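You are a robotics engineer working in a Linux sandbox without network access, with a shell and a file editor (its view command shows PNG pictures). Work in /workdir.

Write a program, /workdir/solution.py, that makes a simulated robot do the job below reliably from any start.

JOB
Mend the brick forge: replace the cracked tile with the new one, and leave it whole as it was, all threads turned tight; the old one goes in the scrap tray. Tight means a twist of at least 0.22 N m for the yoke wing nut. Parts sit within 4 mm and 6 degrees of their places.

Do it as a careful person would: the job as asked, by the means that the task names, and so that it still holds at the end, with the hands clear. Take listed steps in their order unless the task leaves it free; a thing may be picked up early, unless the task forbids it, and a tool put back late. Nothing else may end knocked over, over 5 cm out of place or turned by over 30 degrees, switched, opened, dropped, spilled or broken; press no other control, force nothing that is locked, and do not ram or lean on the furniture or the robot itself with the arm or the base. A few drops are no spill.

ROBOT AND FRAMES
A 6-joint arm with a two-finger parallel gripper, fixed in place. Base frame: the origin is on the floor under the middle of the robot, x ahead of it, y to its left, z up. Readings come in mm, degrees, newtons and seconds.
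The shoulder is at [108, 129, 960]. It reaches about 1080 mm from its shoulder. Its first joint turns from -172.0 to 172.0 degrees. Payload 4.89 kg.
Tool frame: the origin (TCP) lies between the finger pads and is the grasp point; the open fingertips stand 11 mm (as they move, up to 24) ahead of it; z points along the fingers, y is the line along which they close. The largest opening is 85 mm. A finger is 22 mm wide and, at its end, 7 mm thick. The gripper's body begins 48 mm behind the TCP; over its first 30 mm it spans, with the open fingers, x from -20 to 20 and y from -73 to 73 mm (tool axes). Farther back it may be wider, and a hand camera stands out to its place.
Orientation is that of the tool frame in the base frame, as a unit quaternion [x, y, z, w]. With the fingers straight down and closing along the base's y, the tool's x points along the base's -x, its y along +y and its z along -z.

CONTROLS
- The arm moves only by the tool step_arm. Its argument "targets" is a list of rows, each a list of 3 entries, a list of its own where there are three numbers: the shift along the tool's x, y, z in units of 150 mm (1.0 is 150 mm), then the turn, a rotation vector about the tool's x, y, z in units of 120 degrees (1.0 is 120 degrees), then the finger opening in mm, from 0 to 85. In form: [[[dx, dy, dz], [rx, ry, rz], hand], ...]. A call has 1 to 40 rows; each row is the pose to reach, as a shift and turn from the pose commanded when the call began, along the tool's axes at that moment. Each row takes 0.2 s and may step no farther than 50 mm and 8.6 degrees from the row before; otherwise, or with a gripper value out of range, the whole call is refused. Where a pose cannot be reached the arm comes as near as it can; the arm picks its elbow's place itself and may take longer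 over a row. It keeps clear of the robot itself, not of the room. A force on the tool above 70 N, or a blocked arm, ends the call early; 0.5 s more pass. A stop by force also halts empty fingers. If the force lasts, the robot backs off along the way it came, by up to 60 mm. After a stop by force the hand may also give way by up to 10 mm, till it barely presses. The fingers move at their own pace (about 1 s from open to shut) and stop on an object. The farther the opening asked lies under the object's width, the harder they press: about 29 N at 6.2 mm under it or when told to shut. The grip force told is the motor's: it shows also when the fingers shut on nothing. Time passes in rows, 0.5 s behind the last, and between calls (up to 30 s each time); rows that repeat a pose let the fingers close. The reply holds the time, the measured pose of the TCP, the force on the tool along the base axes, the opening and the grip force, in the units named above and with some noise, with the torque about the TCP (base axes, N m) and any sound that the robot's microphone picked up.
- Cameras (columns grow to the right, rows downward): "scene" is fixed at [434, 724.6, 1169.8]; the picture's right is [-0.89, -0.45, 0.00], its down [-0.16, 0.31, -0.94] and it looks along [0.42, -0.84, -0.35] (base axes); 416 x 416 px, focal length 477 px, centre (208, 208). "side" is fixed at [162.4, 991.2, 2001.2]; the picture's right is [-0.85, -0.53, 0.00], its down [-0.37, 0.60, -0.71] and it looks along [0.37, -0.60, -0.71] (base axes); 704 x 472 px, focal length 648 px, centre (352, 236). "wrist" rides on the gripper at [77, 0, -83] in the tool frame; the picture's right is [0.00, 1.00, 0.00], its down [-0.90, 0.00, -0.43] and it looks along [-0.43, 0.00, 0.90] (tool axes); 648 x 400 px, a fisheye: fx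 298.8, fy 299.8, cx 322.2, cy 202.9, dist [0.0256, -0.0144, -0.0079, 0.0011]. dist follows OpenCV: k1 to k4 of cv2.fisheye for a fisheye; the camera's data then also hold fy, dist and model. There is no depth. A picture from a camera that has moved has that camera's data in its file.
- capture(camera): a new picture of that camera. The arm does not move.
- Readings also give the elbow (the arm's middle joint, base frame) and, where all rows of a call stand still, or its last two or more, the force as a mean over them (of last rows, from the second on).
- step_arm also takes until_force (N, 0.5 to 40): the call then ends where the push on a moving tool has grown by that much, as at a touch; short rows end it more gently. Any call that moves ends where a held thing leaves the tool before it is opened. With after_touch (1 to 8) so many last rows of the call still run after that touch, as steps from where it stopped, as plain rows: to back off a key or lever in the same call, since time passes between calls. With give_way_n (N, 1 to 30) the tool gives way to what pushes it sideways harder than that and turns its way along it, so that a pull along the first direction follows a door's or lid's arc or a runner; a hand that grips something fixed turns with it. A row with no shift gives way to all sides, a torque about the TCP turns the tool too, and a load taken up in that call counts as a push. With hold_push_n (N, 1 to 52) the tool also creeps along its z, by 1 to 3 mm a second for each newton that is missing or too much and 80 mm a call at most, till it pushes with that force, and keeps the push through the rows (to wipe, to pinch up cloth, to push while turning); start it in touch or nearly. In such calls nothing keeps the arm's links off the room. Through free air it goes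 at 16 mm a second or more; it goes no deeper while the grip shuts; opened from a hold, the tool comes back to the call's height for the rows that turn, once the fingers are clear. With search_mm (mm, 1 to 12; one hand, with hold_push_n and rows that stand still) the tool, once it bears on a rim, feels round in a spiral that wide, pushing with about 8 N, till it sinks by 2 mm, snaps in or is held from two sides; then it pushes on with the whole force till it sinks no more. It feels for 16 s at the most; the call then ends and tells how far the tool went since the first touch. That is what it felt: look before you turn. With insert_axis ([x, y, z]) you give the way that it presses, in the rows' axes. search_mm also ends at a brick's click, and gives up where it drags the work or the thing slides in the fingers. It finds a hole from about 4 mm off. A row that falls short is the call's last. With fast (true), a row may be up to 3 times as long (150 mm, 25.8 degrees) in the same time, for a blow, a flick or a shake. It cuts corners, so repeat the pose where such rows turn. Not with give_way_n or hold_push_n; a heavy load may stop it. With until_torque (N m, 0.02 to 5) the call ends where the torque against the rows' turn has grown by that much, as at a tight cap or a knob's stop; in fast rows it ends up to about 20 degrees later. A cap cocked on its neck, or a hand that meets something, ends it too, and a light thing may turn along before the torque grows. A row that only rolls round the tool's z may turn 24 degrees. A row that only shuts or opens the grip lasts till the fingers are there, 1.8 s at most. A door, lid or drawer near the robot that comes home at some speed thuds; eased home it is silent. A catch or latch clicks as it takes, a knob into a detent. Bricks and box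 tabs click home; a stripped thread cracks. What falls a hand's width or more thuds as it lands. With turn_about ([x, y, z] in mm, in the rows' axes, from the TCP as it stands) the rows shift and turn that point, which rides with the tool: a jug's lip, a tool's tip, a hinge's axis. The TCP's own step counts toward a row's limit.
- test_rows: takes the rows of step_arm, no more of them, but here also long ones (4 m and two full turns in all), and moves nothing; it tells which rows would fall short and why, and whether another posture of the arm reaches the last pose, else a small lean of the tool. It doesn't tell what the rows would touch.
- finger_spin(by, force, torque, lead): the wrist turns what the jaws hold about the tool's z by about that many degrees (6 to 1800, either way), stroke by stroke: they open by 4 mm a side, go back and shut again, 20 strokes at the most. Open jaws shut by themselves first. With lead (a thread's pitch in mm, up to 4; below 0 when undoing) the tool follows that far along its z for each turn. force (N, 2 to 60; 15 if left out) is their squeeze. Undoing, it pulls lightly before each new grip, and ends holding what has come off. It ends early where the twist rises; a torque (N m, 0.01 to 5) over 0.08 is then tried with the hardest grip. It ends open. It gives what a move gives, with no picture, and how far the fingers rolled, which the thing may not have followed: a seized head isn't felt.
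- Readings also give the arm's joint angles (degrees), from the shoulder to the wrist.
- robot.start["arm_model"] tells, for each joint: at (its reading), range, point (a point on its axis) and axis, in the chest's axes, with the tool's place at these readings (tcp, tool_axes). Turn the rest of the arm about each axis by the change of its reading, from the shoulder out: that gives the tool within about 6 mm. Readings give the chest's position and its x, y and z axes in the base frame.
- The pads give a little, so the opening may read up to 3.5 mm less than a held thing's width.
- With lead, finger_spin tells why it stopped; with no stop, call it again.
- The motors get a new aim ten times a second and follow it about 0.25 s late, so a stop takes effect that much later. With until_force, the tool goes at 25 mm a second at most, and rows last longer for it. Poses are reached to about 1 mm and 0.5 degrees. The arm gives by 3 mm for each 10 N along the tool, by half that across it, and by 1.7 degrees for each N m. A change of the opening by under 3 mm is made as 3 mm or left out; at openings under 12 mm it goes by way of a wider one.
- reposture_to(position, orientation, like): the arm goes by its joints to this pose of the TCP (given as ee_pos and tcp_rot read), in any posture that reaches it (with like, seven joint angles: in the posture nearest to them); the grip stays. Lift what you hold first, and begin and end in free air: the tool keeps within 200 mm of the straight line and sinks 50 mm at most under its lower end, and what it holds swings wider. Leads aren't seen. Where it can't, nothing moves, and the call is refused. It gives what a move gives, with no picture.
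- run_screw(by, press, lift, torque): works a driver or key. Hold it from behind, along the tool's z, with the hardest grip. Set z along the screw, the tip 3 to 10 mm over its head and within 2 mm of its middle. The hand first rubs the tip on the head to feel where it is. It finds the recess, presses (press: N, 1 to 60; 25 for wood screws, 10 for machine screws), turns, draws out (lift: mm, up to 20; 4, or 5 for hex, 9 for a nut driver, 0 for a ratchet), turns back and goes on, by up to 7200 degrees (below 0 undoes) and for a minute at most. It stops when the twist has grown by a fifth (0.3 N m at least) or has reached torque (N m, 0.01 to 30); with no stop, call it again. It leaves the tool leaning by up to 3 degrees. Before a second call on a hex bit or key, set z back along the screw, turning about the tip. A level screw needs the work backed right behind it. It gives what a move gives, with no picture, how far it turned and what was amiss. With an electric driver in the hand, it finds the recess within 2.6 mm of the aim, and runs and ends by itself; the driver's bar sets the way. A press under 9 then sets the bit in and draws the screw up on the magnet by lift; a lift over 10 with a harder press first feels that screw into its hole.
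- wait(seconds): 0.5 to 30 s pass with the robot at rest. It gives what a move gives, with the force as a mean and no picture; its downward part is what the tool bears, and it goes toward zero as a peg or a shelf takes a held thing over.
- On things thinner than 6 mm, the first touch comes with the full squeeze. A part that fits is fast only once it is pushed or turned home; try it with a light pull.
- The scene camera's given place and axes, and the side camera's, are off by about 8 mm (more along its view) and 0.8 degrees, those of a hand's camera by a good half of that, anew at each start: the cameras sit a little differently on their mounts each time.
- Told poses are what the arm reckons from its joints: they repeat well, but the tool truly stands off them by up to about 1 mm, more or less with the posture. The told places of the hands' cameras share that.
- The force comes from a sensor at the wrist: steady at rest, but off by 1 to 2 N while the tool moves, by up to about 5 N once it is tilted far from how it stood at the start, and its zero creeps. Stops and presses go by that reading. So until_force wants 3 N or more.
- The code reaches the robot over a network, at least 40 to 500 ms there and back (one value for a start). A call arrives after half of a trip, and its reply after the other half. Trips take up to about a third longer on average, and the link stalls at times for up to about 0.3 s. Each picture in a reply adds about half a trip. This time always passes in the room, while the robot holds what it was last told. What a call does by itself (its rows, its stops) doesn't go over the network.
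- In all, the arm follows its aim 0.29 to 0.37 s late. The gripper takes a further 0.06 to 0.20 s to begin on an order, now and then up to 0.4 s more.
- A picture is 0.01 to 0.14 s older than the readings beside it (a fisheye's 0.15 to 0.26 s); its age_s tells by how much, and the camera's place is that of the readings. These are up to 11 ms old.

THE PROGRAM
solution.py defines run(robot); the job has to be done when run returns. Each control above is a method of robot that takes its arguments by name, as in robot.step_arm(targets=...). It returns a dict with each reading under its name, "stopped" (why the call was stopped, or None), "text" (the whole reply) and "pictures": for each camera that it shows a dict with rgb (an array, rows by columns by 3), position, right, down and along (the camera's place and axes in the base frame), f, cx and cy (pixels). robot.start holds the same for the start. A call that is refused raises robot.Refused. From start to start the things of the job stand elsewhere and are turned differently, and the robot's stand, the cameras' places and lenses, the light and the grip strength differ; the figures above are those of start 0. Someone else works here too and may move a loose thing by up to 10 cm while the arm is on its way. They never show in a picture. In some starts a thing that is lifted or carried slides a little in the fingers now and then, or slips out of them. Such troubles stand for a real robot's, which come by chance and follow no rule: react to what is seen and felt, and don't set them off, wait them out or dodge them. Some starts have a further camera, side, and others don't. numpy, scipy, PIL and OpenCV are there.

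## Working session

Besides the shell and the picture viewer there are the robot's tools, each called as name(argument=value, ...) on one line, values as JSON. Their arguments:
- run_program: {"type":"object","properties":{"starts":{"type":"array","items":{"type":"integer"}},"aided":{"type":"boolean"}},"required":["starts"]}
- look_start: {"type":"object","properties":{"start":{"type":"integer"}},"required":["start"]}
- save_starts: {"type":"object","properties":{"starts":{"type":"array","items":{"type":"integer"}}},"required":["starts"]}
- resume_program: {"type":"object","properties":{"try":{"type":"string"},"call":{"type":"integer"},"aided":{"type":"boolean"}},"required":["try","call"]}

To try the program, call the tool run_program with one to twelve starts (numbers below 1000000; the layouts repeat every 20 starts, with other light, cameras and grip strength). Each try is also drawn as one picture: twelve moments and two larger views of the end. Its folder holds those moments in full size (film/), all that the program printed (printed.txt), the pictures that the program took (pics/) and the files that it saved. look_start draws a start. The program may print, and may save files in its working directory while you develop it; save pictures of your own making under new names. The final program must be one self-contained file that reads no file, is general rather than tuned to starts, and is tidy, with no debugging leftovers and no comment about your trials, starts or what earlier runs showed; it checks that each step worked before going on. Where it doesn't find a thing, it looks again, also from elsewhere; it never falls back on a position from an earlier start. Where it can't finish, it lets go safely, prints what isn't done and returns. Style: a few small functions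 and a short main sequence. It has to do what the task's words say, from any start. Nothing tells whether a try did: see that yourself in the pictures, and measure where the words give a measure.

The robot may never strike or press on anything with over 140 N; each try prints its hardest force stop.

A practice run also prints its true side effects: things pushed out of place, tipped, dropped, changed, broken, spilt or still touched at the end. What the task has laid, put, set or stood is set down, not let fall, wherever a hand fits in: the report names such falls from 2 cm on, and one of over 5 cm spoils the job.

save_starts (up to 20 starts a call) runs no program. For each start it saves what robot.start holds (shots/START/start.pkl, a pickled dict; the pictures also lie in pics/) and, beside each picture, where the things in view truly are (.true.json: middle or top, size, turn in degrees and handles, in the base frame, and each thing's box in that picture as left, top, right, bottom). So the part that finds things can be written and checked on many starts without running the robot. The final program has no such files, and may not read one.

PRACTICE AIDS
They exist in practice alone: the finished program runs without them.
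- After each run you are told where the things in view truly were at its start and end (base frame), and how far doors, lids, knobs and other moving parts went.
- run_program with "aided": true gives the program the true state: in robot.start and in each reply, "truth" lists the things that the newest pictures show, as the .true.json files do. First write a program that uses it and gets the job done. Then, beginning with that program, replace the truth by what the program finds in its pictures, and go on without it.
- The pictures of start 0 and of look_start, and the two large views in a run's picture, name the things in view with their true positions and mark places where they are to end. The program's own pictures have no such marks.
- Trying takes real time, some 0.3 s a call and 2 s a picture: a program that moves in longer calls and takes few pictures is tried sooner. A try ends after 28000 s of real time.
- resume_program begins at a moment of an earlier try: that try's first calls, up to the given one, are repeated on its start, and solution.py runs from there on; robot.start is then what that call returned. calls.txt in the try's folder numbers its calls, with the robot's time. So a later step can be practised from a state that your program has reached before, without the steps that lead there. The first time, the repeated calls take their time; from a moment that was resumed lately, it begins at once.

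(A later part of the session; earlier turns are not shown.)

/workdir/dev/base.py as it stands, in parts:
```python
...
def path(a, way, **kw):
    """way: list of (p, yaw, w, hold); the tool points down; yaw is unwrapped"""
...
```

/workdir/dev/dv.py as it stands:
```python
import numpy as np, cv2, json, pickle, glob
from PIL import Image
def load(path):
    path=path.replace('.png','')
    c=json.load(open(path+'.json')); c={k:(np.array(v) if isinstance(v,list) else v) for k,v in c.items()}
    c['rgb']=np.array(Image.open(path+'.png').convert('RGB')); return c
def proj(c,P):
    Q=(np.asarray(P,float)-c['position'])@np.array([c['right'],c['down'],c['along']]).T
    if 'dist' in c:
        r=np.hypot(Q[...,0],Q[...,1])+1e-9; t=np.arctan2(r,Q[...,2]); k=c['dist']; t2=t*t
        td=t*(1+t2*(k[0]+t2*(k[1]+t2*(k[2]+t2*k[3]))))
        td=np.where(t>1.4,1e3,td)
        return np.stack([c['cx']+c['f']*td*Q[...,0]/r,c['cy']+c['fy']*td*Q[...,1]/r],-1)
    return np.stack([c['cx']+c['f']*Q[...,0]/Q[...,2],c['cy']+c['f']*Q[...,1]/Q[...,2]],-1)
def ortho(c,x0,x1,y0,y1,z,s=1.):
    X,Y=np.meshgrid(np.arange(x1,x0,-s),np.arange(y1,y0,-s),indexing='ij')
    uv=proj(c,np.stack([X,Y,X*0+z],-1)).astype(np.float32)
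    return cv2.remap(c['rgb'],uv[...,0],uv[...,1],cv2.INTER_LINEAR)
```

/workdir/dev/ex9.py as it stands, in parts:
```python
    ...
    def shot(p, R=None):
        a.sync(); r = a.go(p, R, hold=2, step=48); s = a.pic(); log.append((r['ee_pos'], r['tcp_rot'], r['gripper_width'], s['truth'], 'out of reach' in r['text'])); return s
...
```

View /tmp/a0.png

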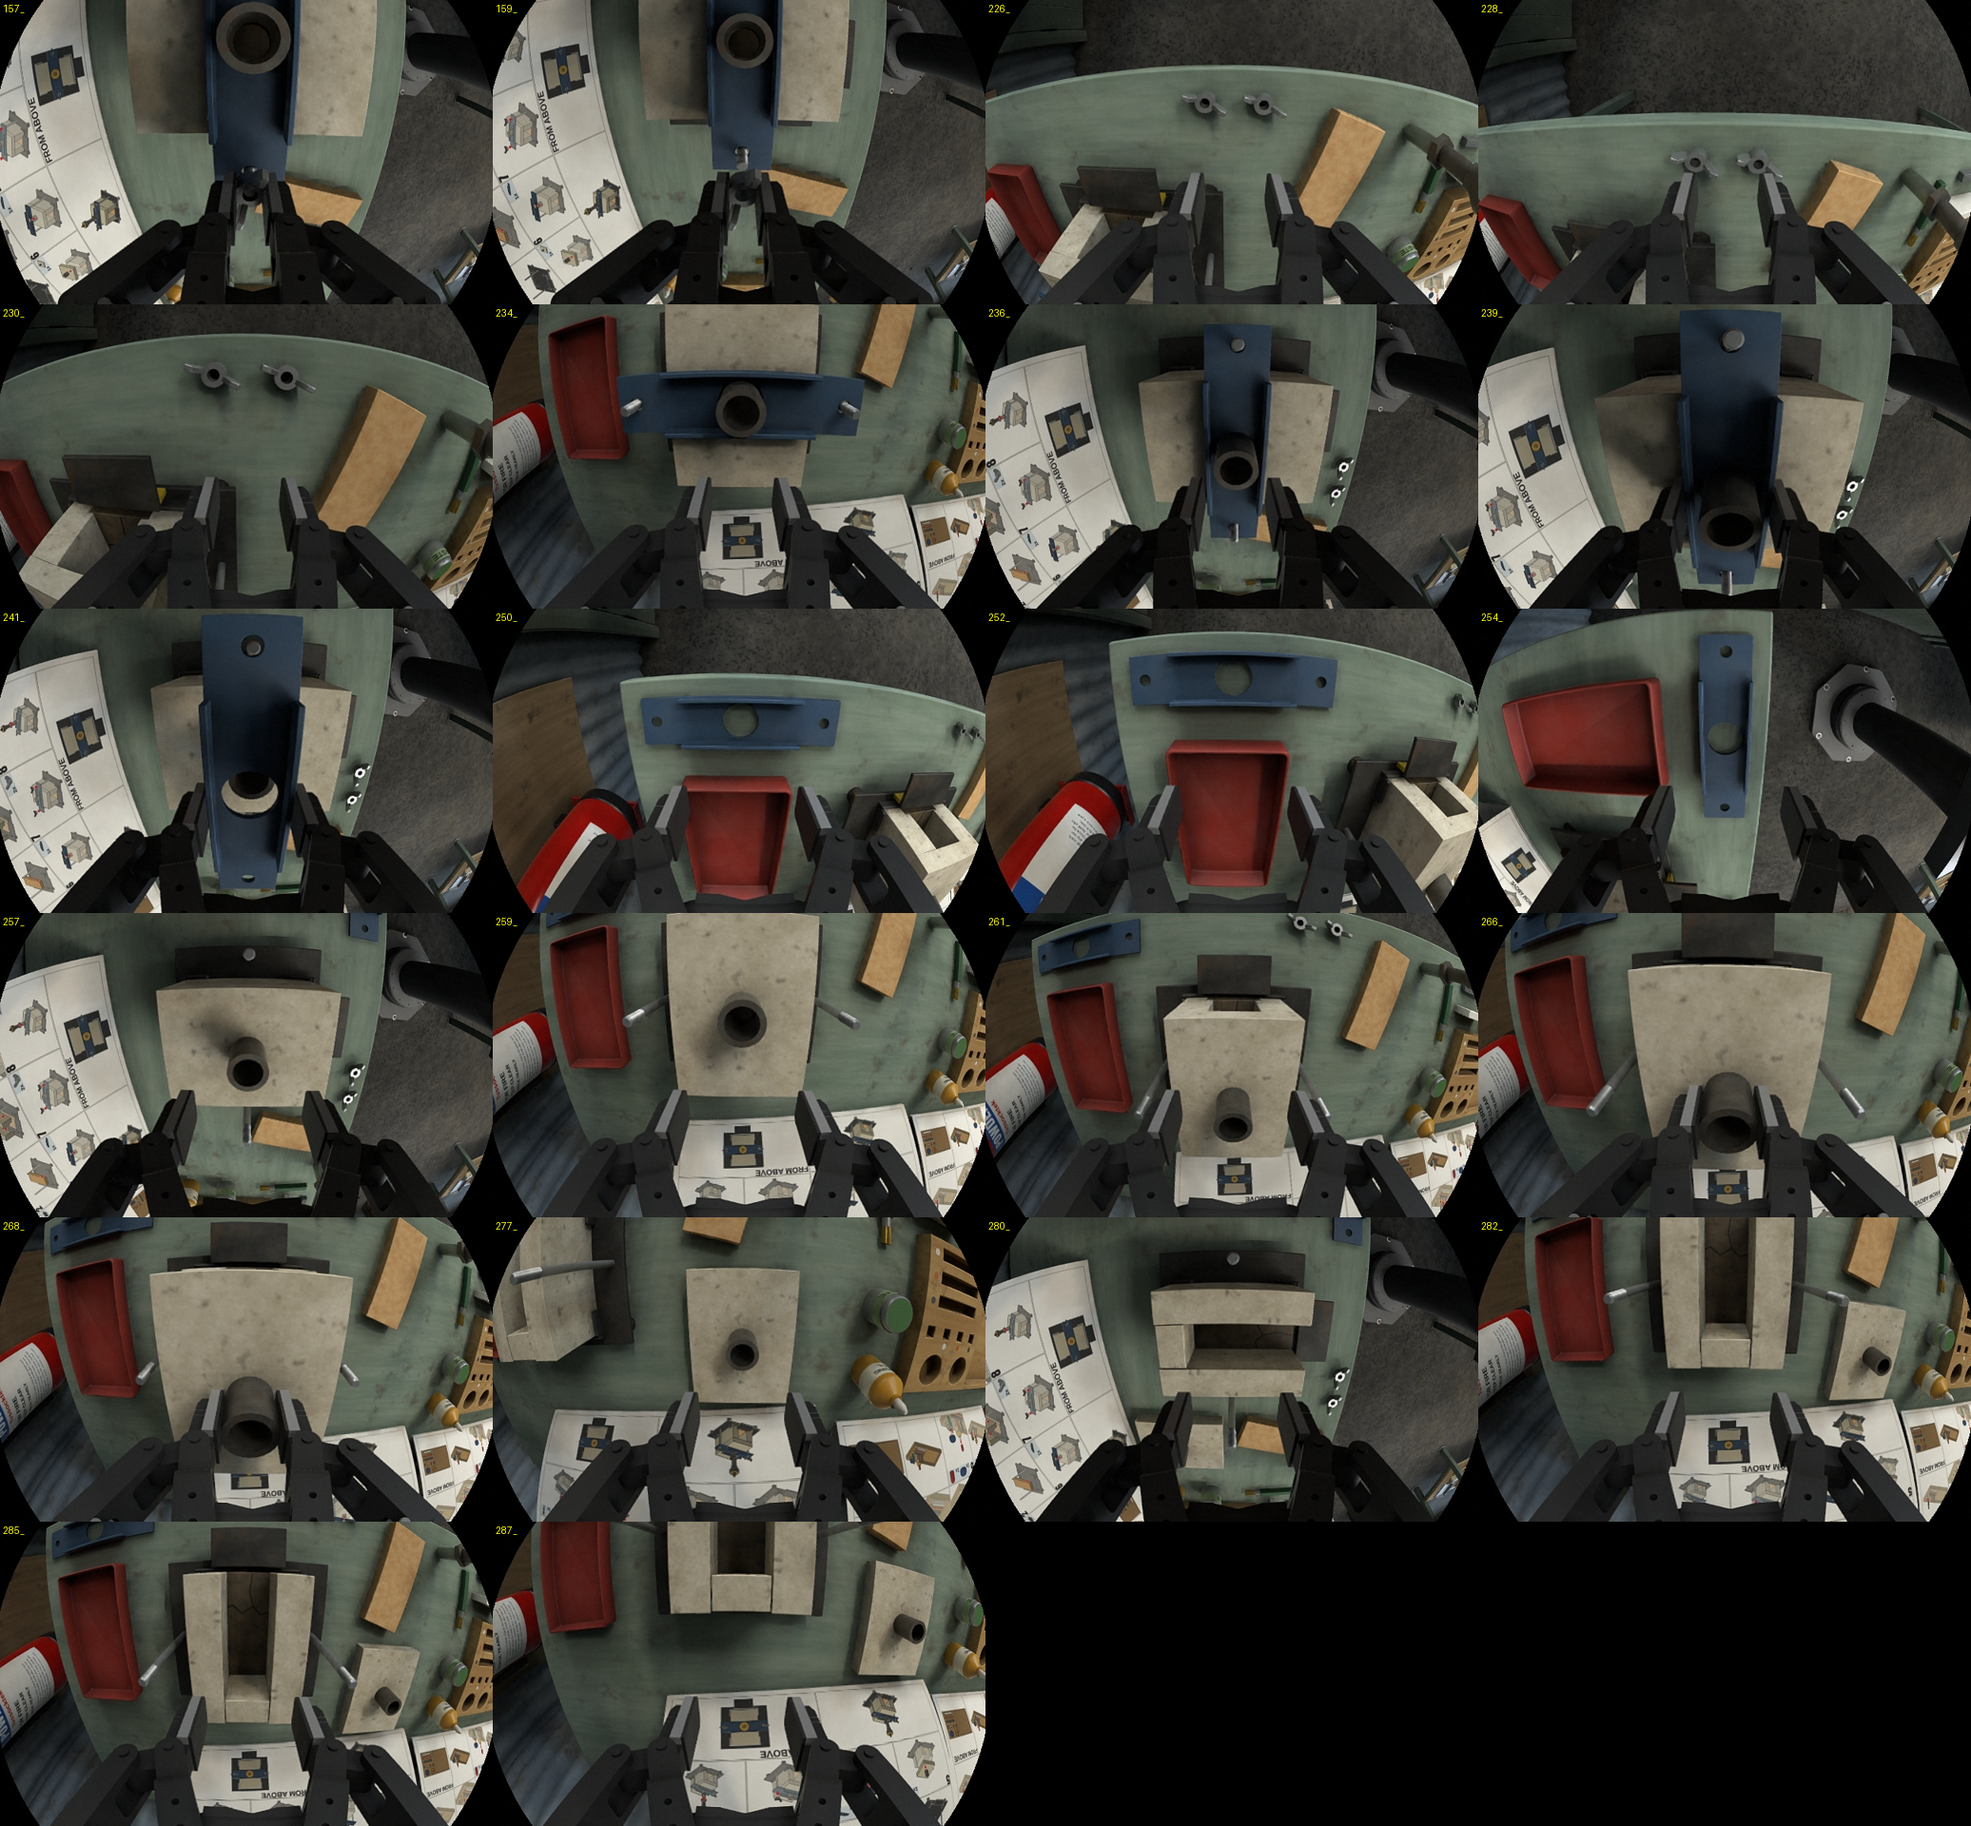

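View /tmp/a1.png

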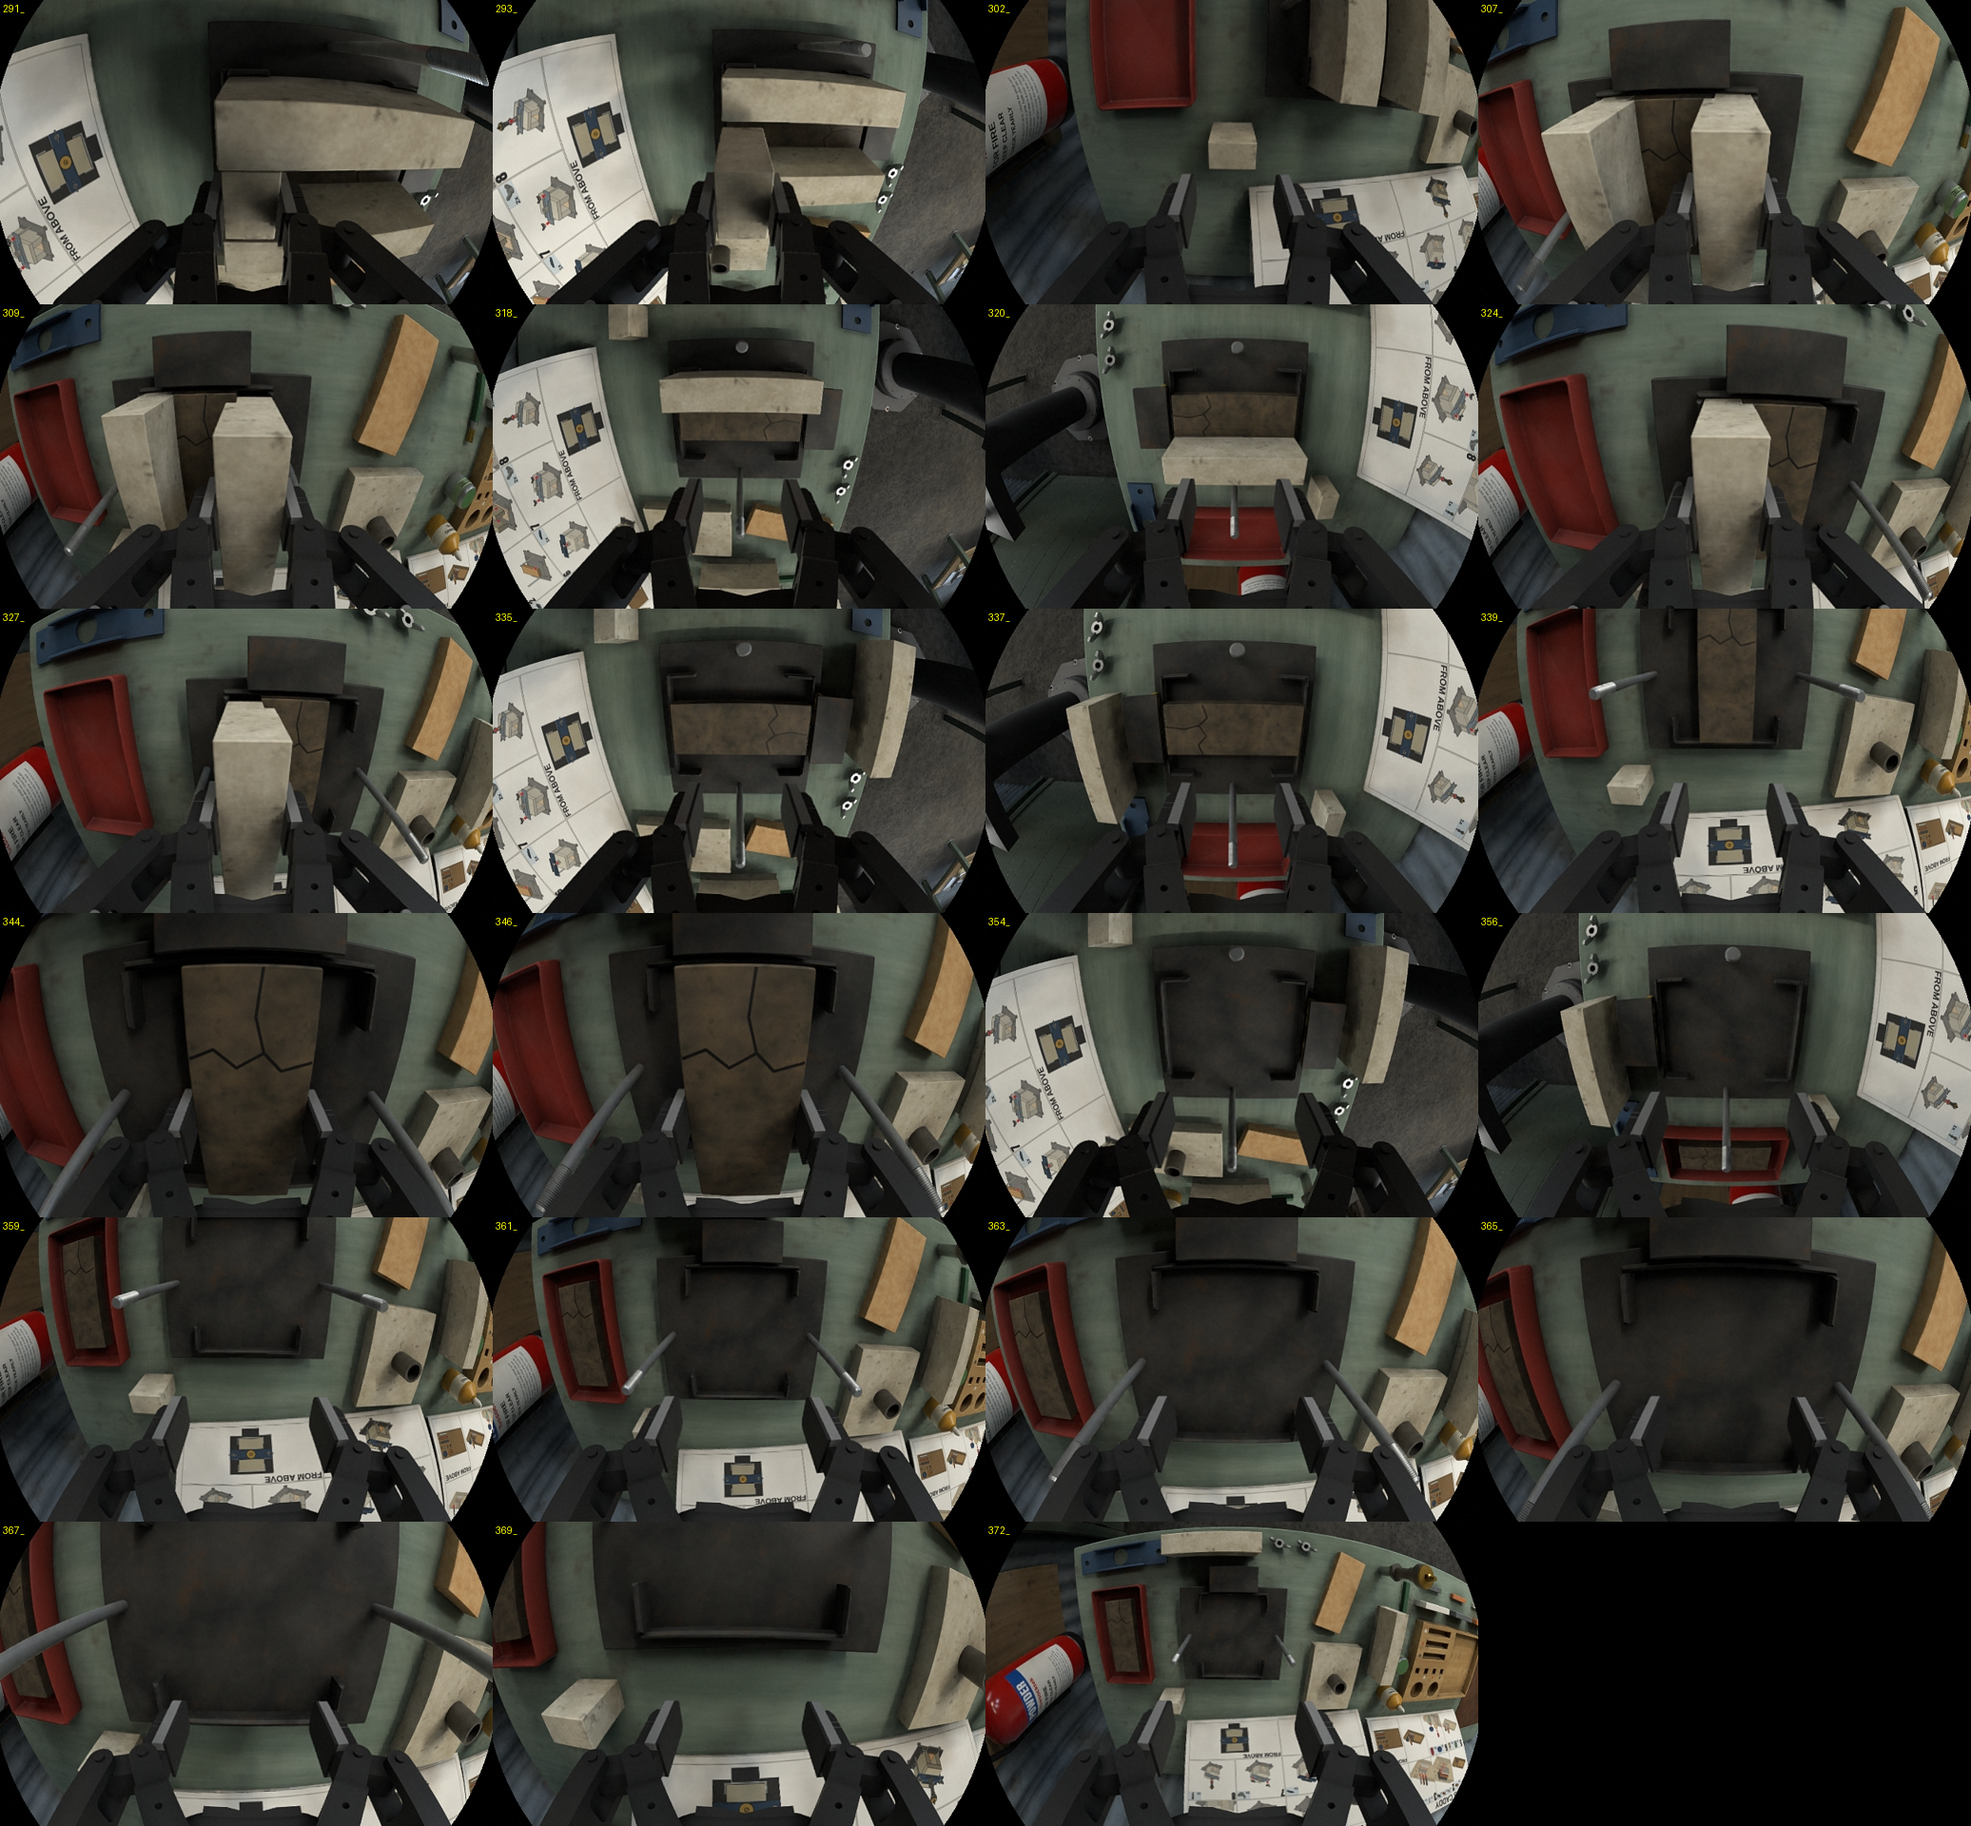

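```bash
cd /workdir; python3 - <<'E'
import pickle,numpy as np
for s in range(20):
    d=pickle.load(open(f'shots/{s}/start.pkl','rb'))
    if s==0: print(d.keys()); print(d['arm_model'])
    am=d['arm_model']; j=am['joints'] if isinstance(am,dict) and 'joints' in am else am
    c=d['pictures']['wrist']
    print(s,d['ee_pos'],d.get('chest position'),j[0]['point'] if isinstance(j,list) else '',c['f'],c['cx'],c['cy'],c['dist'],c['rgb'].shape)
E
cat runs/006_start15/pics/259_wrist.json; echo; ls runs/006_start15 runs/007_start15/pics runs/003_start15/pics | tr '\n' ' '; sed -n 250,262p runs/006_start15/calls.txt | cut -c1-250
```

```text
dict_keys(['stopped', 'text', 'time', 'ee_pos', 'tcp_rot', 'contact_force', 'ft_torque', 'gripper_width', 'grip_force', 'joint angles', 'elbow', 'chest position', 'chest axes', 'pictures', 'arm_model'])
{'at': [-20.26, -1.06, 0.0, 96.32, 95.27, 89.99, -20.26], 'range': [[-170.0, 170.0], [-95.0, 112.0], [0.0, 0.0], [2.0, 164.0], [-66.0, 273.0], [-170.0, 170.0], [-175.0, 175.0]], 'point': [[60.0, 0.0, 0.0], [107.8, 129.5, 0.0], [107.8, 129.5, 0.0], [55.0, 9.3, 424.9], [421.2, -125.9, 389.0], [465.2, -6.8, 389.0], [559.0, -41.4, 289.0]], 'axis': [[0.0, 0.0, 1.0], [0.3464, 0.9381, 0.0], [0.0, 0.0, 0.0], [0.3464, 0.9381, 0.0], [-0.3464, -0.9381, 0.0], [-0.9381, 0.3464, -0.0002], [0.0002, 0.0001, -1.0]], 'slides': [False, False, False, False, False, False, False], 'tcp': [559.1, -41.4, 147.0], 'tool_axes': [[-1.0, 0.0001, -0.0002], [0.0001, 1.0, 0.0001], [0.0002, 0.0001, -1.0]]}
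0 [559.1, -41.4, 1107.0] [-0.0, -0.1, 960.2]  298.8 322.2 202.9 [ 0.0256 -0.0144 -0.0079  0.0011] (400, 648, 3)
1 [558.9, -58.8, 1118.6] [-0.0, 0.0, 960.2]  298.8 322.2 202.9 [ 0.0256 -0.0144 -0.0079  0.0011] (400, 648, 3)
2 [348.0, -401.5, 1110.0] [0.2, 0.0, 959.9]  298.8 322.2 202.9 [ 0.0256 -0.0144 -0.0079  0.0011] (400, 648, 3)
3 [505.4, 52.7, 1139.5] [0.0, -0.1, 960.1]  298.8 322.2 202.9 [ 0.0256 -0.0144 -0.0079  0.0011] (400, 648, 3)
4 [406.2, 331.0, 1093.4] [0.0, 0.1, 960.0]  298.8 322.2 202.9 [ 0.0256 -0.0144 -0.0079  0.0011] (400, 648, 3)
5 [478.2, -275.8, 1086.9] [-0.1, -0.0, 960.1]  298.8 322.2 202.9 [ 0.0256 -0.0144 -0.0079  0.0011] (400, 648, 3)
6 [541.4, -265.0, 1119.6] [0.1, 0.2, 959.8]  298.8 322.2 202.9 [ 0.0256 -0.0144 -0.0079  0.0011] (400, 648, 3)
7 [509.8, 366.5, 1058.2] [0.1, -0.0, 960.1]  298.8 322.2 202.9 [ 0.0256 -0.0144 -0.0079  0.0011] (400, 648, 3)
8 [594.2, -5.1, 1132.9] [0.0, -0.1, 960.0]  298.8 322.2 202.9 [ 0.0256 -0.0144 -0.0079  0.0011] (400, 648, 3)
9 [564.3, 39.4, 1110.9] [-0.0, -0.1, 959.9]  298.8 322.2 202.9 [ 0.0256 -0.0144 -0.0079  0.0011] (400, 648, 3)
10 [413.7, -200.8, 1054.7] [0.0, 0.0, 960.0]  298.8 322.2 202.9 [ 0.0256 -0.0144 -0.0079  0.0011] (400, 648, 3)
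11 [553.9, -82.1, 1133.2] [0.1, 0.1, 959.9]  298.8 322.2 202.9 [ 0.0256 -0.0144 -0.0079  0.0011] (400, 648, 3)
12 [420.6, 370.8, 1132.4] [-0.1, 0.1, 960.2]  298.8 322.2 202.9 [ 0.0256 -0.0144 -0.0079  0.0011] (400, 648, 3)
13 [603.4, 180.2, 1121.9] [-0.1, -0.1, 960.1]  298.8 322.2 202.9 [ 0.0256 -0.0144 -0.0079  0.0011] (400, 648, 3)
14 [551.9, -153.6, 1103.1] [-0.0, -0.1, 960.1]  298.8 322.2 202.9 [ 0.0256 -0.0144 -0.0079  0.0011] (400, 648, 3)
15 [566.4, -240.3, 1088.2] [-0.0, 0.2, 960.3]  298.8 322.2 202.9 [ 0.0256 -0.0144 -0.0079  0.0011] (400, 648, 3)
16 [540.3, 149.4, 1073.8] [-0.1, 0.0, 960.0]  298.8 322.2 202.9 [ 0.0256 -0.0144 -0.0079  0.0011] (400, 648, 3)
17 [382.1, 210.8, 1122.5] [0.1, -0.1, 959.8]  298.8 322.2 202.9 [ 0.0256 -0.0144 -0.0079  0.0011] (400, 648, 3)
18 [447.7, 237.9, 1090.7] [-0.0, -0.0, 960.1]  298.8 322.2 202.9 [ 0.0256 -0.0144 -0.0079  0.0011] (400, 648, 3)
19 [531.5, 177.5, 1107.6] [0.1, 0.0, 960.0]  298.8 322.2 202.9 [ 0.0256 -0.0144 -0.0079  0.0011] (400, 648, 3)
{"position": [723.5, 86.2, 1034.3], "right": [-0.0021, 1.0, -0.0017], "down": [0.9046, 0.0026, 0.4262], "along": [0.4262, -0.0007, -0.9046], "f": 298.8, "cx": 322.2, "cy": 202.9, "fy": 299.8, "dist": [0.0256, -0.0144, -0.0079, 0.0011], "model": "fisheye", "age_s": 0.208}
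runs/003_start15/pics: 000_scene.json 000_scene.png 000_side.json 000_side.png 000_wrist.json 000_wrist.png 003_wrist.json 003_wrist.png 006_wrist.json 006_wrist.png 008_wrist.json 008_wrist.png 011_wrist.json 011_wrist.png 014_wrist.json 014_wrist.png 018_wrist.json 018_wrist.png 023_wrist.json 023_wrist.png 024_scene.json 024_scene.png 033_wrist.json 033_wrist.png 035_wrist.json 035_wrist.png 037_wrist.json 037_wrist.png 040_wrist.json 040_wrist.png 044_wrist.json 044_wrist.png 046_wrist.json 046_wrist.png 048_wrist.json 048_wrist.png 051_wrist.json 051_wrist.png 053_wrist.json 053_wrist.png 055_wrist.json 055_wrist.png 059_wrist.json 059_wrist.png  runs/006_start15: calls.txt film film.png pics printed.txt solution.py  runs/007_start15/pics: 374_wrist.json 374_wrist.png 382_wrist.json 382_wrist.png 386_wrist.json 386_wrist.png 395_wrist.json 395_wrist.png 399_wrist.json 399_wrist.png 407_wrist.json 407_wrist.png 411_wrist.json 411_wrist.png 420_wrist.json 420_wrist.png 424_wrist.json 424_wrist.png 432_wrist.json 432_wrist.png 436_wrist.json 436_wrist.png 445_wrist.json 445_wrist.png 449_wrist.json 449_wrist.png 457_wrist.json 457_wrist.png 250 465.6 s step_arm
251 467.9 s step_arm
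252 469.7 s step_arm
253 471.3 s step_arm
254 473.3 s step_arm
255 476.9 s step_arm
256 477.0 s capture
257 478.2 s step_arm
258 480.2 s step_arm
259 486.2 s step_arm
260 487.8 s step_arm
261 487.9 s capture
262 490.9 s step_arm
```

```bash
mkdir -p /workdir/src; cd /workdir/src; cat > p1_shapes.py <<'E'
"""Mend the brick forge: strip it down, swap the cracked tile and build it up again."""
import cv2
import numpy as np
from scipy.spatial import ConvexHull
from scipy.spatial.transform import Rotation


# ---------------------------------------------------------------- poses (4 x 4, mm and degrees)

def pose(x=0., y=0., z=0., yaw=0.):
    return twist([x, y, z, 0, 0, yaw])


def twist(step):
    """The pose of a shift and a rotation vector."""
    T = np.eye(4)
    T[:3, :3] = Rotation.from_rotvec(np.array(step[3:], float), degrees=True).as_matrix()
    T[:3, 3] = step[:3]
    return T


def untwist(T):
    return np.r_[T[:3, 3], Rotation.from_matrix(T[:3, :3]).as_rotvec(degrees=True)]


def apply(T, points):
    return np.asarray(points, float) @ T[:3, :3].T + T[:3, 3]


def yaw_of(T):
    return np.degrees(np.arctan2(T[1, 0] - T[0, 1], T[0, 0] + T[1, 1]))


def tilt_of(T):
    return np.degrees(np.arccos(np.clip(T[2, 2], -1, 1)))


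def wrap(angle, period=360):
    return (angle + period / 2) % period - period / 2


inv = np.linalg.inv
DOWN = np.diag([-1., 1., -1., 1.])      # fingers down, closing along y, camera towards -x


# ---------------------------------------------------------------- shapes of the parts

def box(xs, ys, zs):
    return np.array([[x, y, z] for x in xs for y in ys for z in zs], float)


def ring(radius, z, y=0., sides=24):
    a = np.arange(sides) * 2 * np.pi / sides
    return np.c_[radius * np.cos(a), y + radius * np.sin(a), np.full(sides, z)]


def tube(radius, zs, y=0., sides=24):
    return np.vstack([ring(radius, z, y, sides) for z in zs])


class Shape:
    """Convex solids and drawn rims, sampled along their edges."""

    def __init__(self, solids, rims=(), spacing=4.):
        self.solids, self.rims = solids, rims
        hulls = [ConvexHull(s) for s in solids]
        self.planes = [np.unique(h.equations.round(6), axis=0) for h in hulls]
        edges = [(*h.points[np.delete(h.simplices[i], k)], h.equations[i, :3], h.equations[j, :3])
                 for h in hulls for (i, k), j in np.ndenumerate(h.neighbors)
                 if i < j and h.equations[i, :3] @ h.equations[j, :3] < .9999]
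        edges += [(a, b, (0, 0, 1), (0, 0, 1)) for rim in rims for a, b in zip(rim, np.roll(rim, 1, 0))]
        rows = []
        for a, b, n1, n2 in edges:
            length = np.linalg.norm(b - a)
            count = max(1, round(length / spacing))
            rows += [(a + (b - a) * (k + .5) / count, (b - a) / length, n1, n2) for k in range(count)]
        p, _, n1, n2 = np.moveaxis(np.array(rows), 1, 0)
        seam = self.holds(p + .3 * n1 - .1 * n2) | self.holds(p + .3 * n2 - .1 * n1)
        self.points, self.tangents, self.n1, self.n2 = np.moveaxis(np.array(rows)[~seam], 1, 0)
        self.corners = np.vstack(solids)

    def holds(self, points):
        return np.any([(points @ e[:, :3].T + e[:, 3]).max(1) < 0 for e in self.planes], 0)

    def hides(self, points, eye, grow):
        """Which points the shape, grown by a margin, hides from the eye."""
        hidden = np.zeros(len(points), bool)
        for e in self.planes:
            speed = (eye - points) @ e[:, :3].T + 1e-9
            cross = -(points @ e[:, :3].T + e[:, 3] - grow) / speed
            hidden |= np.where(speed < 0, cross, 0).max(1) < np.where(speed > 0, cross, 1).min(1)
        return hidden


def hand_solids(opening):
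    """The gripper and its camera in the tool frame."""
    half, tip = opening / 2, fingertip(opening)
    solids = [box((-38, 38), (-45, 45), (-200, -66)), box((35, 100), (-25, 25), (-130, -68))]
    for side in (-1, 1):
        pad = box((-11, 11), (half, half + 8), (tip - 38, tip))
        knuckle = np.vstack([box((-14, 14), (half + 1, half + 13), [tip - 30]),
                             box((-14, 14), (half + 1, half + 32), (tip - 58, tip - 48))])
        links = np.vstack([box((-20, 20), (half + 2, half + 14), [tip - 40]),
                           box((-14, 14), [half + 32], [tip - 50]), box((-20, 20), (7, 68), [-85])])
        solids += [s * (1, side, 1) for s in (pad, knuckle, links)]
    return solids


def fingertip(opening):
    """How far the fingertips stand ahead of the TCP."""
    return np.sqrt(57.1 ** 2 - (opening / 2 - 4.9) ** 2) - 32
E
cat > p2_view.py <<'E'


# ---------------------------------------------------------------- pictures

class View:
    """One picture of the wrist camera, with the pose of the tool that took it."""

    def __init__(self, shot, tool, opening):
        self.shot, self.tool = shot, tool
        self.told = np.eye(4)
        self.told[:3, :3] = Rotation.from_matrix(np.c_[shot['right'], shot['down'], shot['along']]).as_matrix()
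        self.told[:3, 3] = shot['position']
        self.camera = self.told
        self.hand = Shape([s for i, s in enumerate(hand_solids(opening)) if i > 1], spacing=50)
        self.rgb = cv2.GaussianBlur(np.asarray(shot['rgb'], np.float32), (0, 0), .6)

    def project(self, points, camera=None):
        camera, s = self.camera if camera is None else camera, self.shot
        q = (points - camera[:3, 3]) @ camera[:3, :3]
        radius = np.hypot(q[..., 0], q[..., 1]) + 1e-9
        angle = np.minimum(np.arctan2(radius, q[..., 2]), 1.5)
        scale = angle * np.polyval([*s['dist'][::-1], 1], angle ** 2) / radius
        return q[..., :2] * scale[..., None] * (s['f'], s['fy']) + (s['cx'], s['cy'])

    def sees(self, pixels):
        """Which pixels lie well inside the picture and the lens's circle."""
        h, w = self.rgb.shape[:2]
        off = np.abs(pixels - (w / 2, h / 2))
        return (off[..., 0] < w / 2 - 6) & (off[..., 1] < h / 2 - 5) & (np.hypot(off[..., 0], off[..., 1]) < w / 2 - 6)

    def outline(self, shape, T, others):
        """The shape's edge samples in sight: points, tangents and whether they are its silhouette."""
        eye = self.camera[:3, 3]
        sight = apply(inv(T), eye) - shape.points
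        front1, front2 = (sight * shape.n1).sum(1) > 0, (sight * shape.n2).sum(1) > 0
        bend = (shape.n1 * shape.n2).sum(1)
        keep = (front1 != front2) | (front1 & ((bend < .6) | (bend == 1)))
        points = apply(T, shape.points)
        keep &= self.sees(self.project(points))
        for other, place, grow in [(shape, T, -.25), (self.hand, self.tool, 2.5), *[(s, p, -.25) for s, p in others]]:
            keep[keep] = ~other.hides(apply(inv(place), points[keep]), apply(inv(place), eye), grow)
        return points[keep], shape.tangents[keep] @ T[:3, :3].T, ((front1 != front2) | (bend == 1))[keep]

    def edges(self, points, tangents, window):
        """For each edge sample the picture's nearest strong edge: pixel, normal, distance and contrast."""
        pixels = self.project(points)
        along = self.project(points + tangents) - pixels
        along /= np.linalg.norm(along, axis=1, keepdims=True) + 1e-9
        normal = along[:, ::-1] * (1, -1)
        steps = np.arange(-2 * window - 1.5, 2 * window + 1.6, .5)
        line = pixels[:, None] + normal[:, None] * steps[:, None]
        colours = sum(sample(self.rgb, line + k * along[:, None]) for k in (-1, 0, 1)) / 3
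        slope = np.linalg.norm(colours[:, 2:] - colours[:, :-2], axis=2)
        slope /= np.sqrt(colours.mean((1, 2)) + 10)[:, None]
        low, mid, high = slope[:, :-2], slope[:, 1:-1], slope[:, 2:]
        peaks = np.where((mid >= low) & (mid >= high), mid, 0)
        best = np.arange(len(points)), (peaks * np.exp(-.5 * (steps[2:-2] / window) ** 2)).argmax(1)
        shift = steps[2:-2][best[1]] + .25 * np.clip((high - low) / (2 * mid - low - high + 1e-6), -1, 1)[best]
        return pixels + normal * shift[:, None], normal, shift, peaks[best]


def sample(image, pixels):
    pixels = np.asarray(pixels, np.float32)
    return cv2.remap(image, pixels[..., 0], pixels[..., 1], cv2.INTER_LINEAR)
E
cd /workdir/dev; cat > lab.py <<'E'
import sys, json, glob, pickle, os
import numpy as np, cv2
from PIL import Image
for f in sorted(glob.glob('/workdir/src/p[0-9]*.py')): exec(compile(open(f).read(), f, 'exec'))
from dv import load
def _mount():
    d=pickle.load(open('/workdir/shots/0/start.pkl','rb')); c=d['pictures']['wrist']
    T=np.eye(4); T[:3,:3]=Rotation.from_quat(d['tcp_rot']).as_matrix(); T[:3,3]=d['ee_pos']
    return inv(T)@View(c,T,85).told
MOUNT=_mount()
def getview(run,n,w=85,fix=None):
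    f=glob.glob(f'/workdir/runs/{run}*/pics/{n:03d}_wrist.png')[0] if not isinstance(n,str) else n
    c=load(f); v=View(c,np.eye(4),w); v.tool=v.told@inv(MOUNT)
    if fix is not None: v.camera=v.told@fix
    return v
def draw(v,items,scale=3,crop=None,gain=1.,hand=False,found=False):
    im=np.clip(np.asarray(v.shot['rgb'],float)*gain,0,255).astype(np.uint8)
    im=cv2.resize(im,None,fx=scale,fy=scale,interpolation=cv2.INTER_CUBIC); allp=[]
    for i,(s,T) in enumerate(items):
        p,t,sil=v.outline(s,T,[o for j,o in enumerate(items) if j!=i])
        if not len(p): continue
        px=v.project(p); allp.append(px)
        for q,b in zip(px,sil):
            cv2.circle(im,tuple(np.round((q+.5)*scale-.5).astype(int)),1,(255,0,255) if b else (0,255,255),-1)
    if hand:
        for s in v.hand.solids:
            h=Shape([s],spacing=2); px=v.project(apply(v.tool,h.points))
            for q in px: cv2.circle(im,tuple(np.round((q+.5)*scale-.5).astype(int)),0,(255,255,0),-1)
    if crop is True and allp:
        a=np.vstack(allp); crop=(*(a.min(0)-15).clip(0),*(a.max(0)+15))
    if crop is not None and crop is not True:
        x0,y0,x1,y1=[int(c*scale) for c in crop]; im=im[y0:y1,x0:x1]
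    return im
def tile(ims,nc,path='/tmp/a.png'):
    h=max(i.shape[0] for i in ims); w=max(i.shape[1] for i in ims); W=np.zeros((h*((len(ims)+nc-1)//nc),w*nc,3),np.uint8)
    for k,i in enumerate(ims): W[h*(k//nc):h*(k//nc)+i.shape[0],w*(k%nc):w*(k%nc)+i.shape[1]]=i
    Image.fromarray(W).save(path)
E
python3 - <<'E'
import sys; sys.path.insert(0,'/workdir/dev')
from lab import *
np.set_printoptions(precision=3,suppress=True)
print(MOUNT)
for s in [1,5,13]:
    d=pickle.load(open(f'/workdir/shots/{s}/start.pkl','rb')); c=d['pictures']['wrist']
    T=np.eye(4); T[:3,:3]=Rotation.from_quat(d['tcp_rot']).as_matrix(); T[:3,3]=d['ee_pos']
    print(untwist(inv(MOUNT)@inv(T)@View(c,T,85).told))
tile([draw(getview('006',n,w),[],scale=1.5,gain=2.5,hand=True) for n,w in [(354,85),(335,46),(268,30),(159,16.6)]],2)
E
```

```text
[[  0.002  -0.903  -0.43   76.2  ]
 [  1.      0.002   0.001   0.2  ]
 [ -0.     -0.43    0.903 -83.7  ]
 [  0.      0.      0.      1.   ]]
[-0.244 -0.603 -0.902  0.094 -0.219  0.162]
[-0.898 -0.994 -0.474 -0.003 -0.039  0.133]
[-0.097 -1.221 -0.693  0.087 -0.082  0.084]
```

View /tmp/a.png

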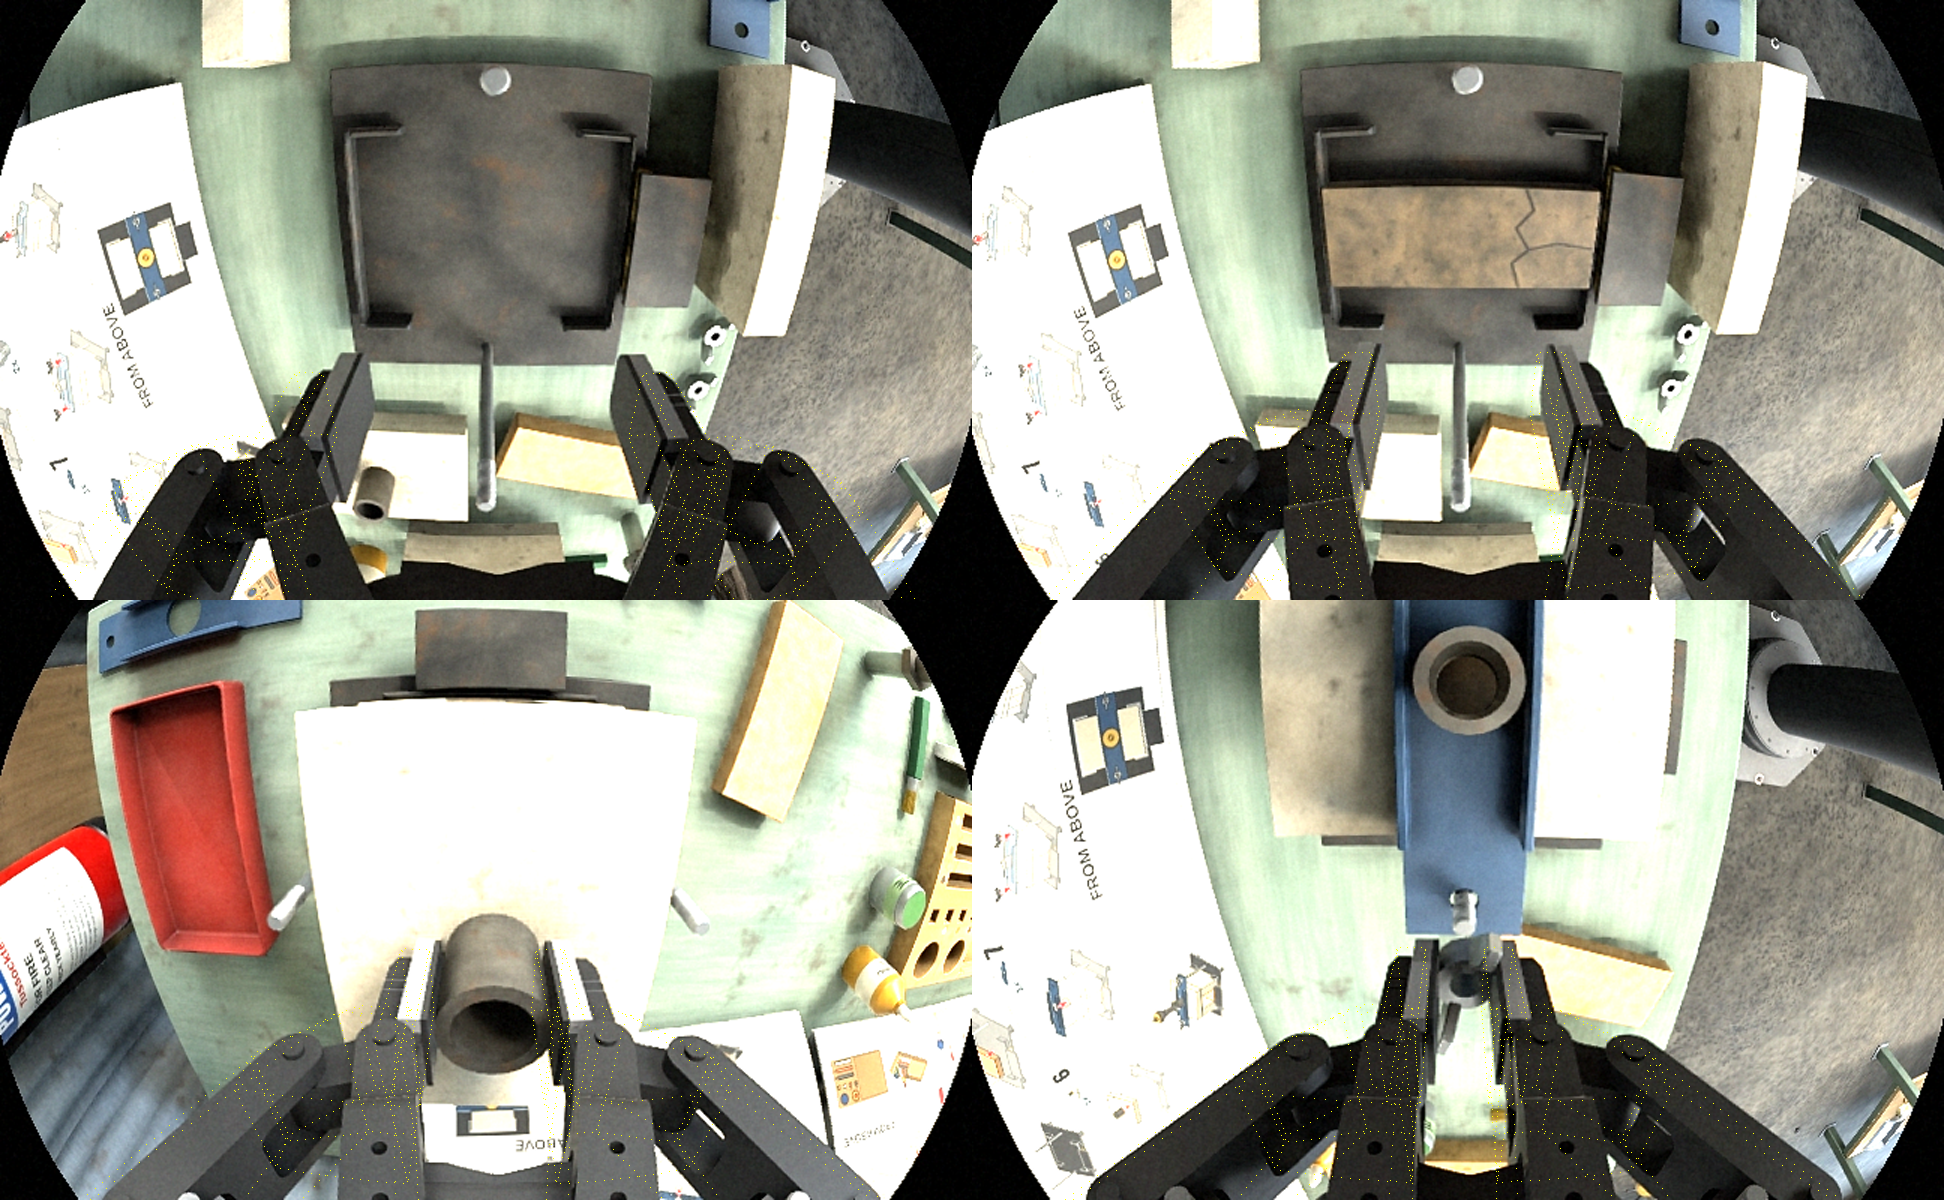

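```bash
cd /workdir/dev; python3 - <<'E'
from lab import *
np.set_printoptions(precision=2,suppress=True,linewidth=200)
for s in [0,1,5,13]:
    log=pickle.load(open(f'/workdir/runs/011_start{s}/log.pkl','rb'))
    fs=sorted(glob.glob(f'/workdir/runs/011_start{s}/pics/*wrist.png'))[1:]
    print(s)
    for l,f in zip(log,fs):
        T=np.eye(4); T[:3,:3]=Rotation.from_quat(l[1]).as_matrix(); T[:3,3]=l[0]
        v=View(load(f),T,85); M=inv(T)@v.told
        print('  ',M[:3,3],untwist(inv(MOUNT)@M)[3:],l[0])
E
```

```text
0
   [ 76.1   0.3 -83.8] [ 0.01 -0.01  0.  ] [659.8, 60.3, 1119.9]
   [ 76.3   0.2 -83.7] [0.01 0.01 0.  ] [762.9, -124.4, 1060.4]
   [ 76.66  -0.56 -83.78] [-0.01  0.    0.04] [793.2, 46.1, 1049.6]
   [ 76.23   0.18 -83.95] [0.04 0.04 0.01] [822.8, 45.8, 1049.9]
   [ 76.99   0.37 -83.6 ] [-0.   -0.01  0.03] [793.5, 45.9, 1050.9]
   [ 76.31   0.31 -83.74] [ 0.04 -0.02  0.02] [733.7, 246.8, 1060.4]
   [ 76.06  -0.05 -83.63] [-0.06  0.05  0.07] [673.5, 45.8, 1029.8]
   [ 76.22   0.12 -83.78] [0.1  0.02 0.02] [709.0, 271.8, 900.2]
   [ 76.39  -0.28 -83.73] [-0.01  0.02  0.09] [709.7, 271.9, 829.9]
1
   [ 77.8    0.06 -83.7 ] [-0.03 -0.19  0.19] [660.3, 60.2, 1120.0]
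   [ 77.8    0.06 -83.9 ] [-0.04 -0.21  0.17] [815.3, -123.7, 1060.0]
   [ 77.1    0.5  -83.72] [ 0.05 -0.12  0.16] [846.3, 47.1, 1049.6]
   [ 77.47  -0.1  -83.85] [ 0.02 -0.14  0.16] [876.2, 47.4, 1050.0]
   [ 76.99  -0.66 -83.8 ] [-0.07 -0.12  0.15] [845.9, 46.5, 1050.1]
   [ 77.73   0.16 -83.86] [ 0.06 -0.18  0.17] [786.4, 246.7, 1059.5]
   [ 77.12  -0.08 -84.02] [ 0.13 -0.14  0.13] [725.2, 47.7, 1029.6]
   [ 77.63   0.2  -84.05] [ 0.07 -0.11  0.11] [883.1, 220.0, 899.8]
   [ 77.3    0.31 -84.09] [ 0.05 -0.1   0.18] [883.0, 219.9, 830.4]
5
   [ 77.3  -0.5 -83.9] [ 0.01 -0.05  0.14] [660.0, 60.2, 1120.1]
   [ 77.1  -0.7 -84. ] [ 0.02 -0.06  0.11] [725.6, -19.4, 1059.2]
   [ 77.34   0.11 -83.9 ] [ 0.08 -0.04  0.15] [756.3, 151.1, 1051.1]
   [ 77.07  -0.45 -83.95] [ 0.   -0.    0.13] [786.4, 151.0, 1049.8]
   [ 76.27  -0.48 -83.7 ] [ 0.03 -0.1   0.09] [755.6, 150.8, 1050.0]
   [ 77.16  -0.64 -84.01] [-0.01 -0.06  0.12] [696.3, 350.8, 1059.0]
   [ 76.85  -0.53 -84.17] [ 0.05 -0.1   0.09] [635.5, 151.3, 1029.7]
   [ 77.66  -0.24 -83.93] [ 0.04 -0.07  0.13] [756.3, 402.2, 899.8]
   [ 77.52   0.19 -83.92] [ 0.09 -0.1   0.21] [756.6, 401.7, 830.6]
13
   [ 77.9   0.  -84. ] [ 0.07 -0.07  0.08] [659.6, 59.9, 1119.8]
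   [ 77.5   0.4 -83.9] [ 0.08 -0.07  0.07] [784.2, -132.5, 1059.6]
   [ 77.33   0.51 -83.88] [-0.01  0.03  0.14] [814.1, 39.0, 1050.0]
   [ 77.96   0.11 -84.11] [ 0.16 -0.1   0.06] [844.2, 37.8, 1050.2]
   [ 77.05  -0.92 -83.78] [-0.01 -0.14 -0.02] [814.0, 37.9, 1050.3]
   [ 77.57   0.12 -84.35] [ 0.06 -0.07  0.1 ] [752.8, 237.9, 1060.4]
   [ 77.37   0.27 -84.31] [ 0.09 -0.07  0.15] [694.7, 37.6, 1029.0]
   [ 77.66   0.51 -84.15] [0.11 0.02 0.13] [924.2, 261.2, 899.8]
   [ 77.65   0.62 -84.23] [ 0.11 -0.05  0.11] [924.1, 261.3, 830.0]
```

```bash
cd /workdir/dev; python3 - <<'E'
from lab import *
def crop(run,n,b,s,g=1.5):
    return draw(getview(run,n),[],scale=s,crop=b,gain=g)
ims=[crop('003',18,(230,130,420,400),3),crop('003',23,(230,130,420,400),3),crop('003',33,(230,60,420,330),3),crop('003',35,(230,60,420,330),3),crop('003',37,(230,60,420,330),3),crop('003',40,(230,60,420,330),3)]
tile(ims,3)
ims=[crop('006',230,(230,60,420,150),5,2),crop('006',226,(230,90,420,180),5,2),crop('006',228,(230,170,420,260),5,2),crop('006',159,(230,180,420,300),5,2)]
tile(ims,2,'/tmp/b.png')
E
```

```text
(no output)
```

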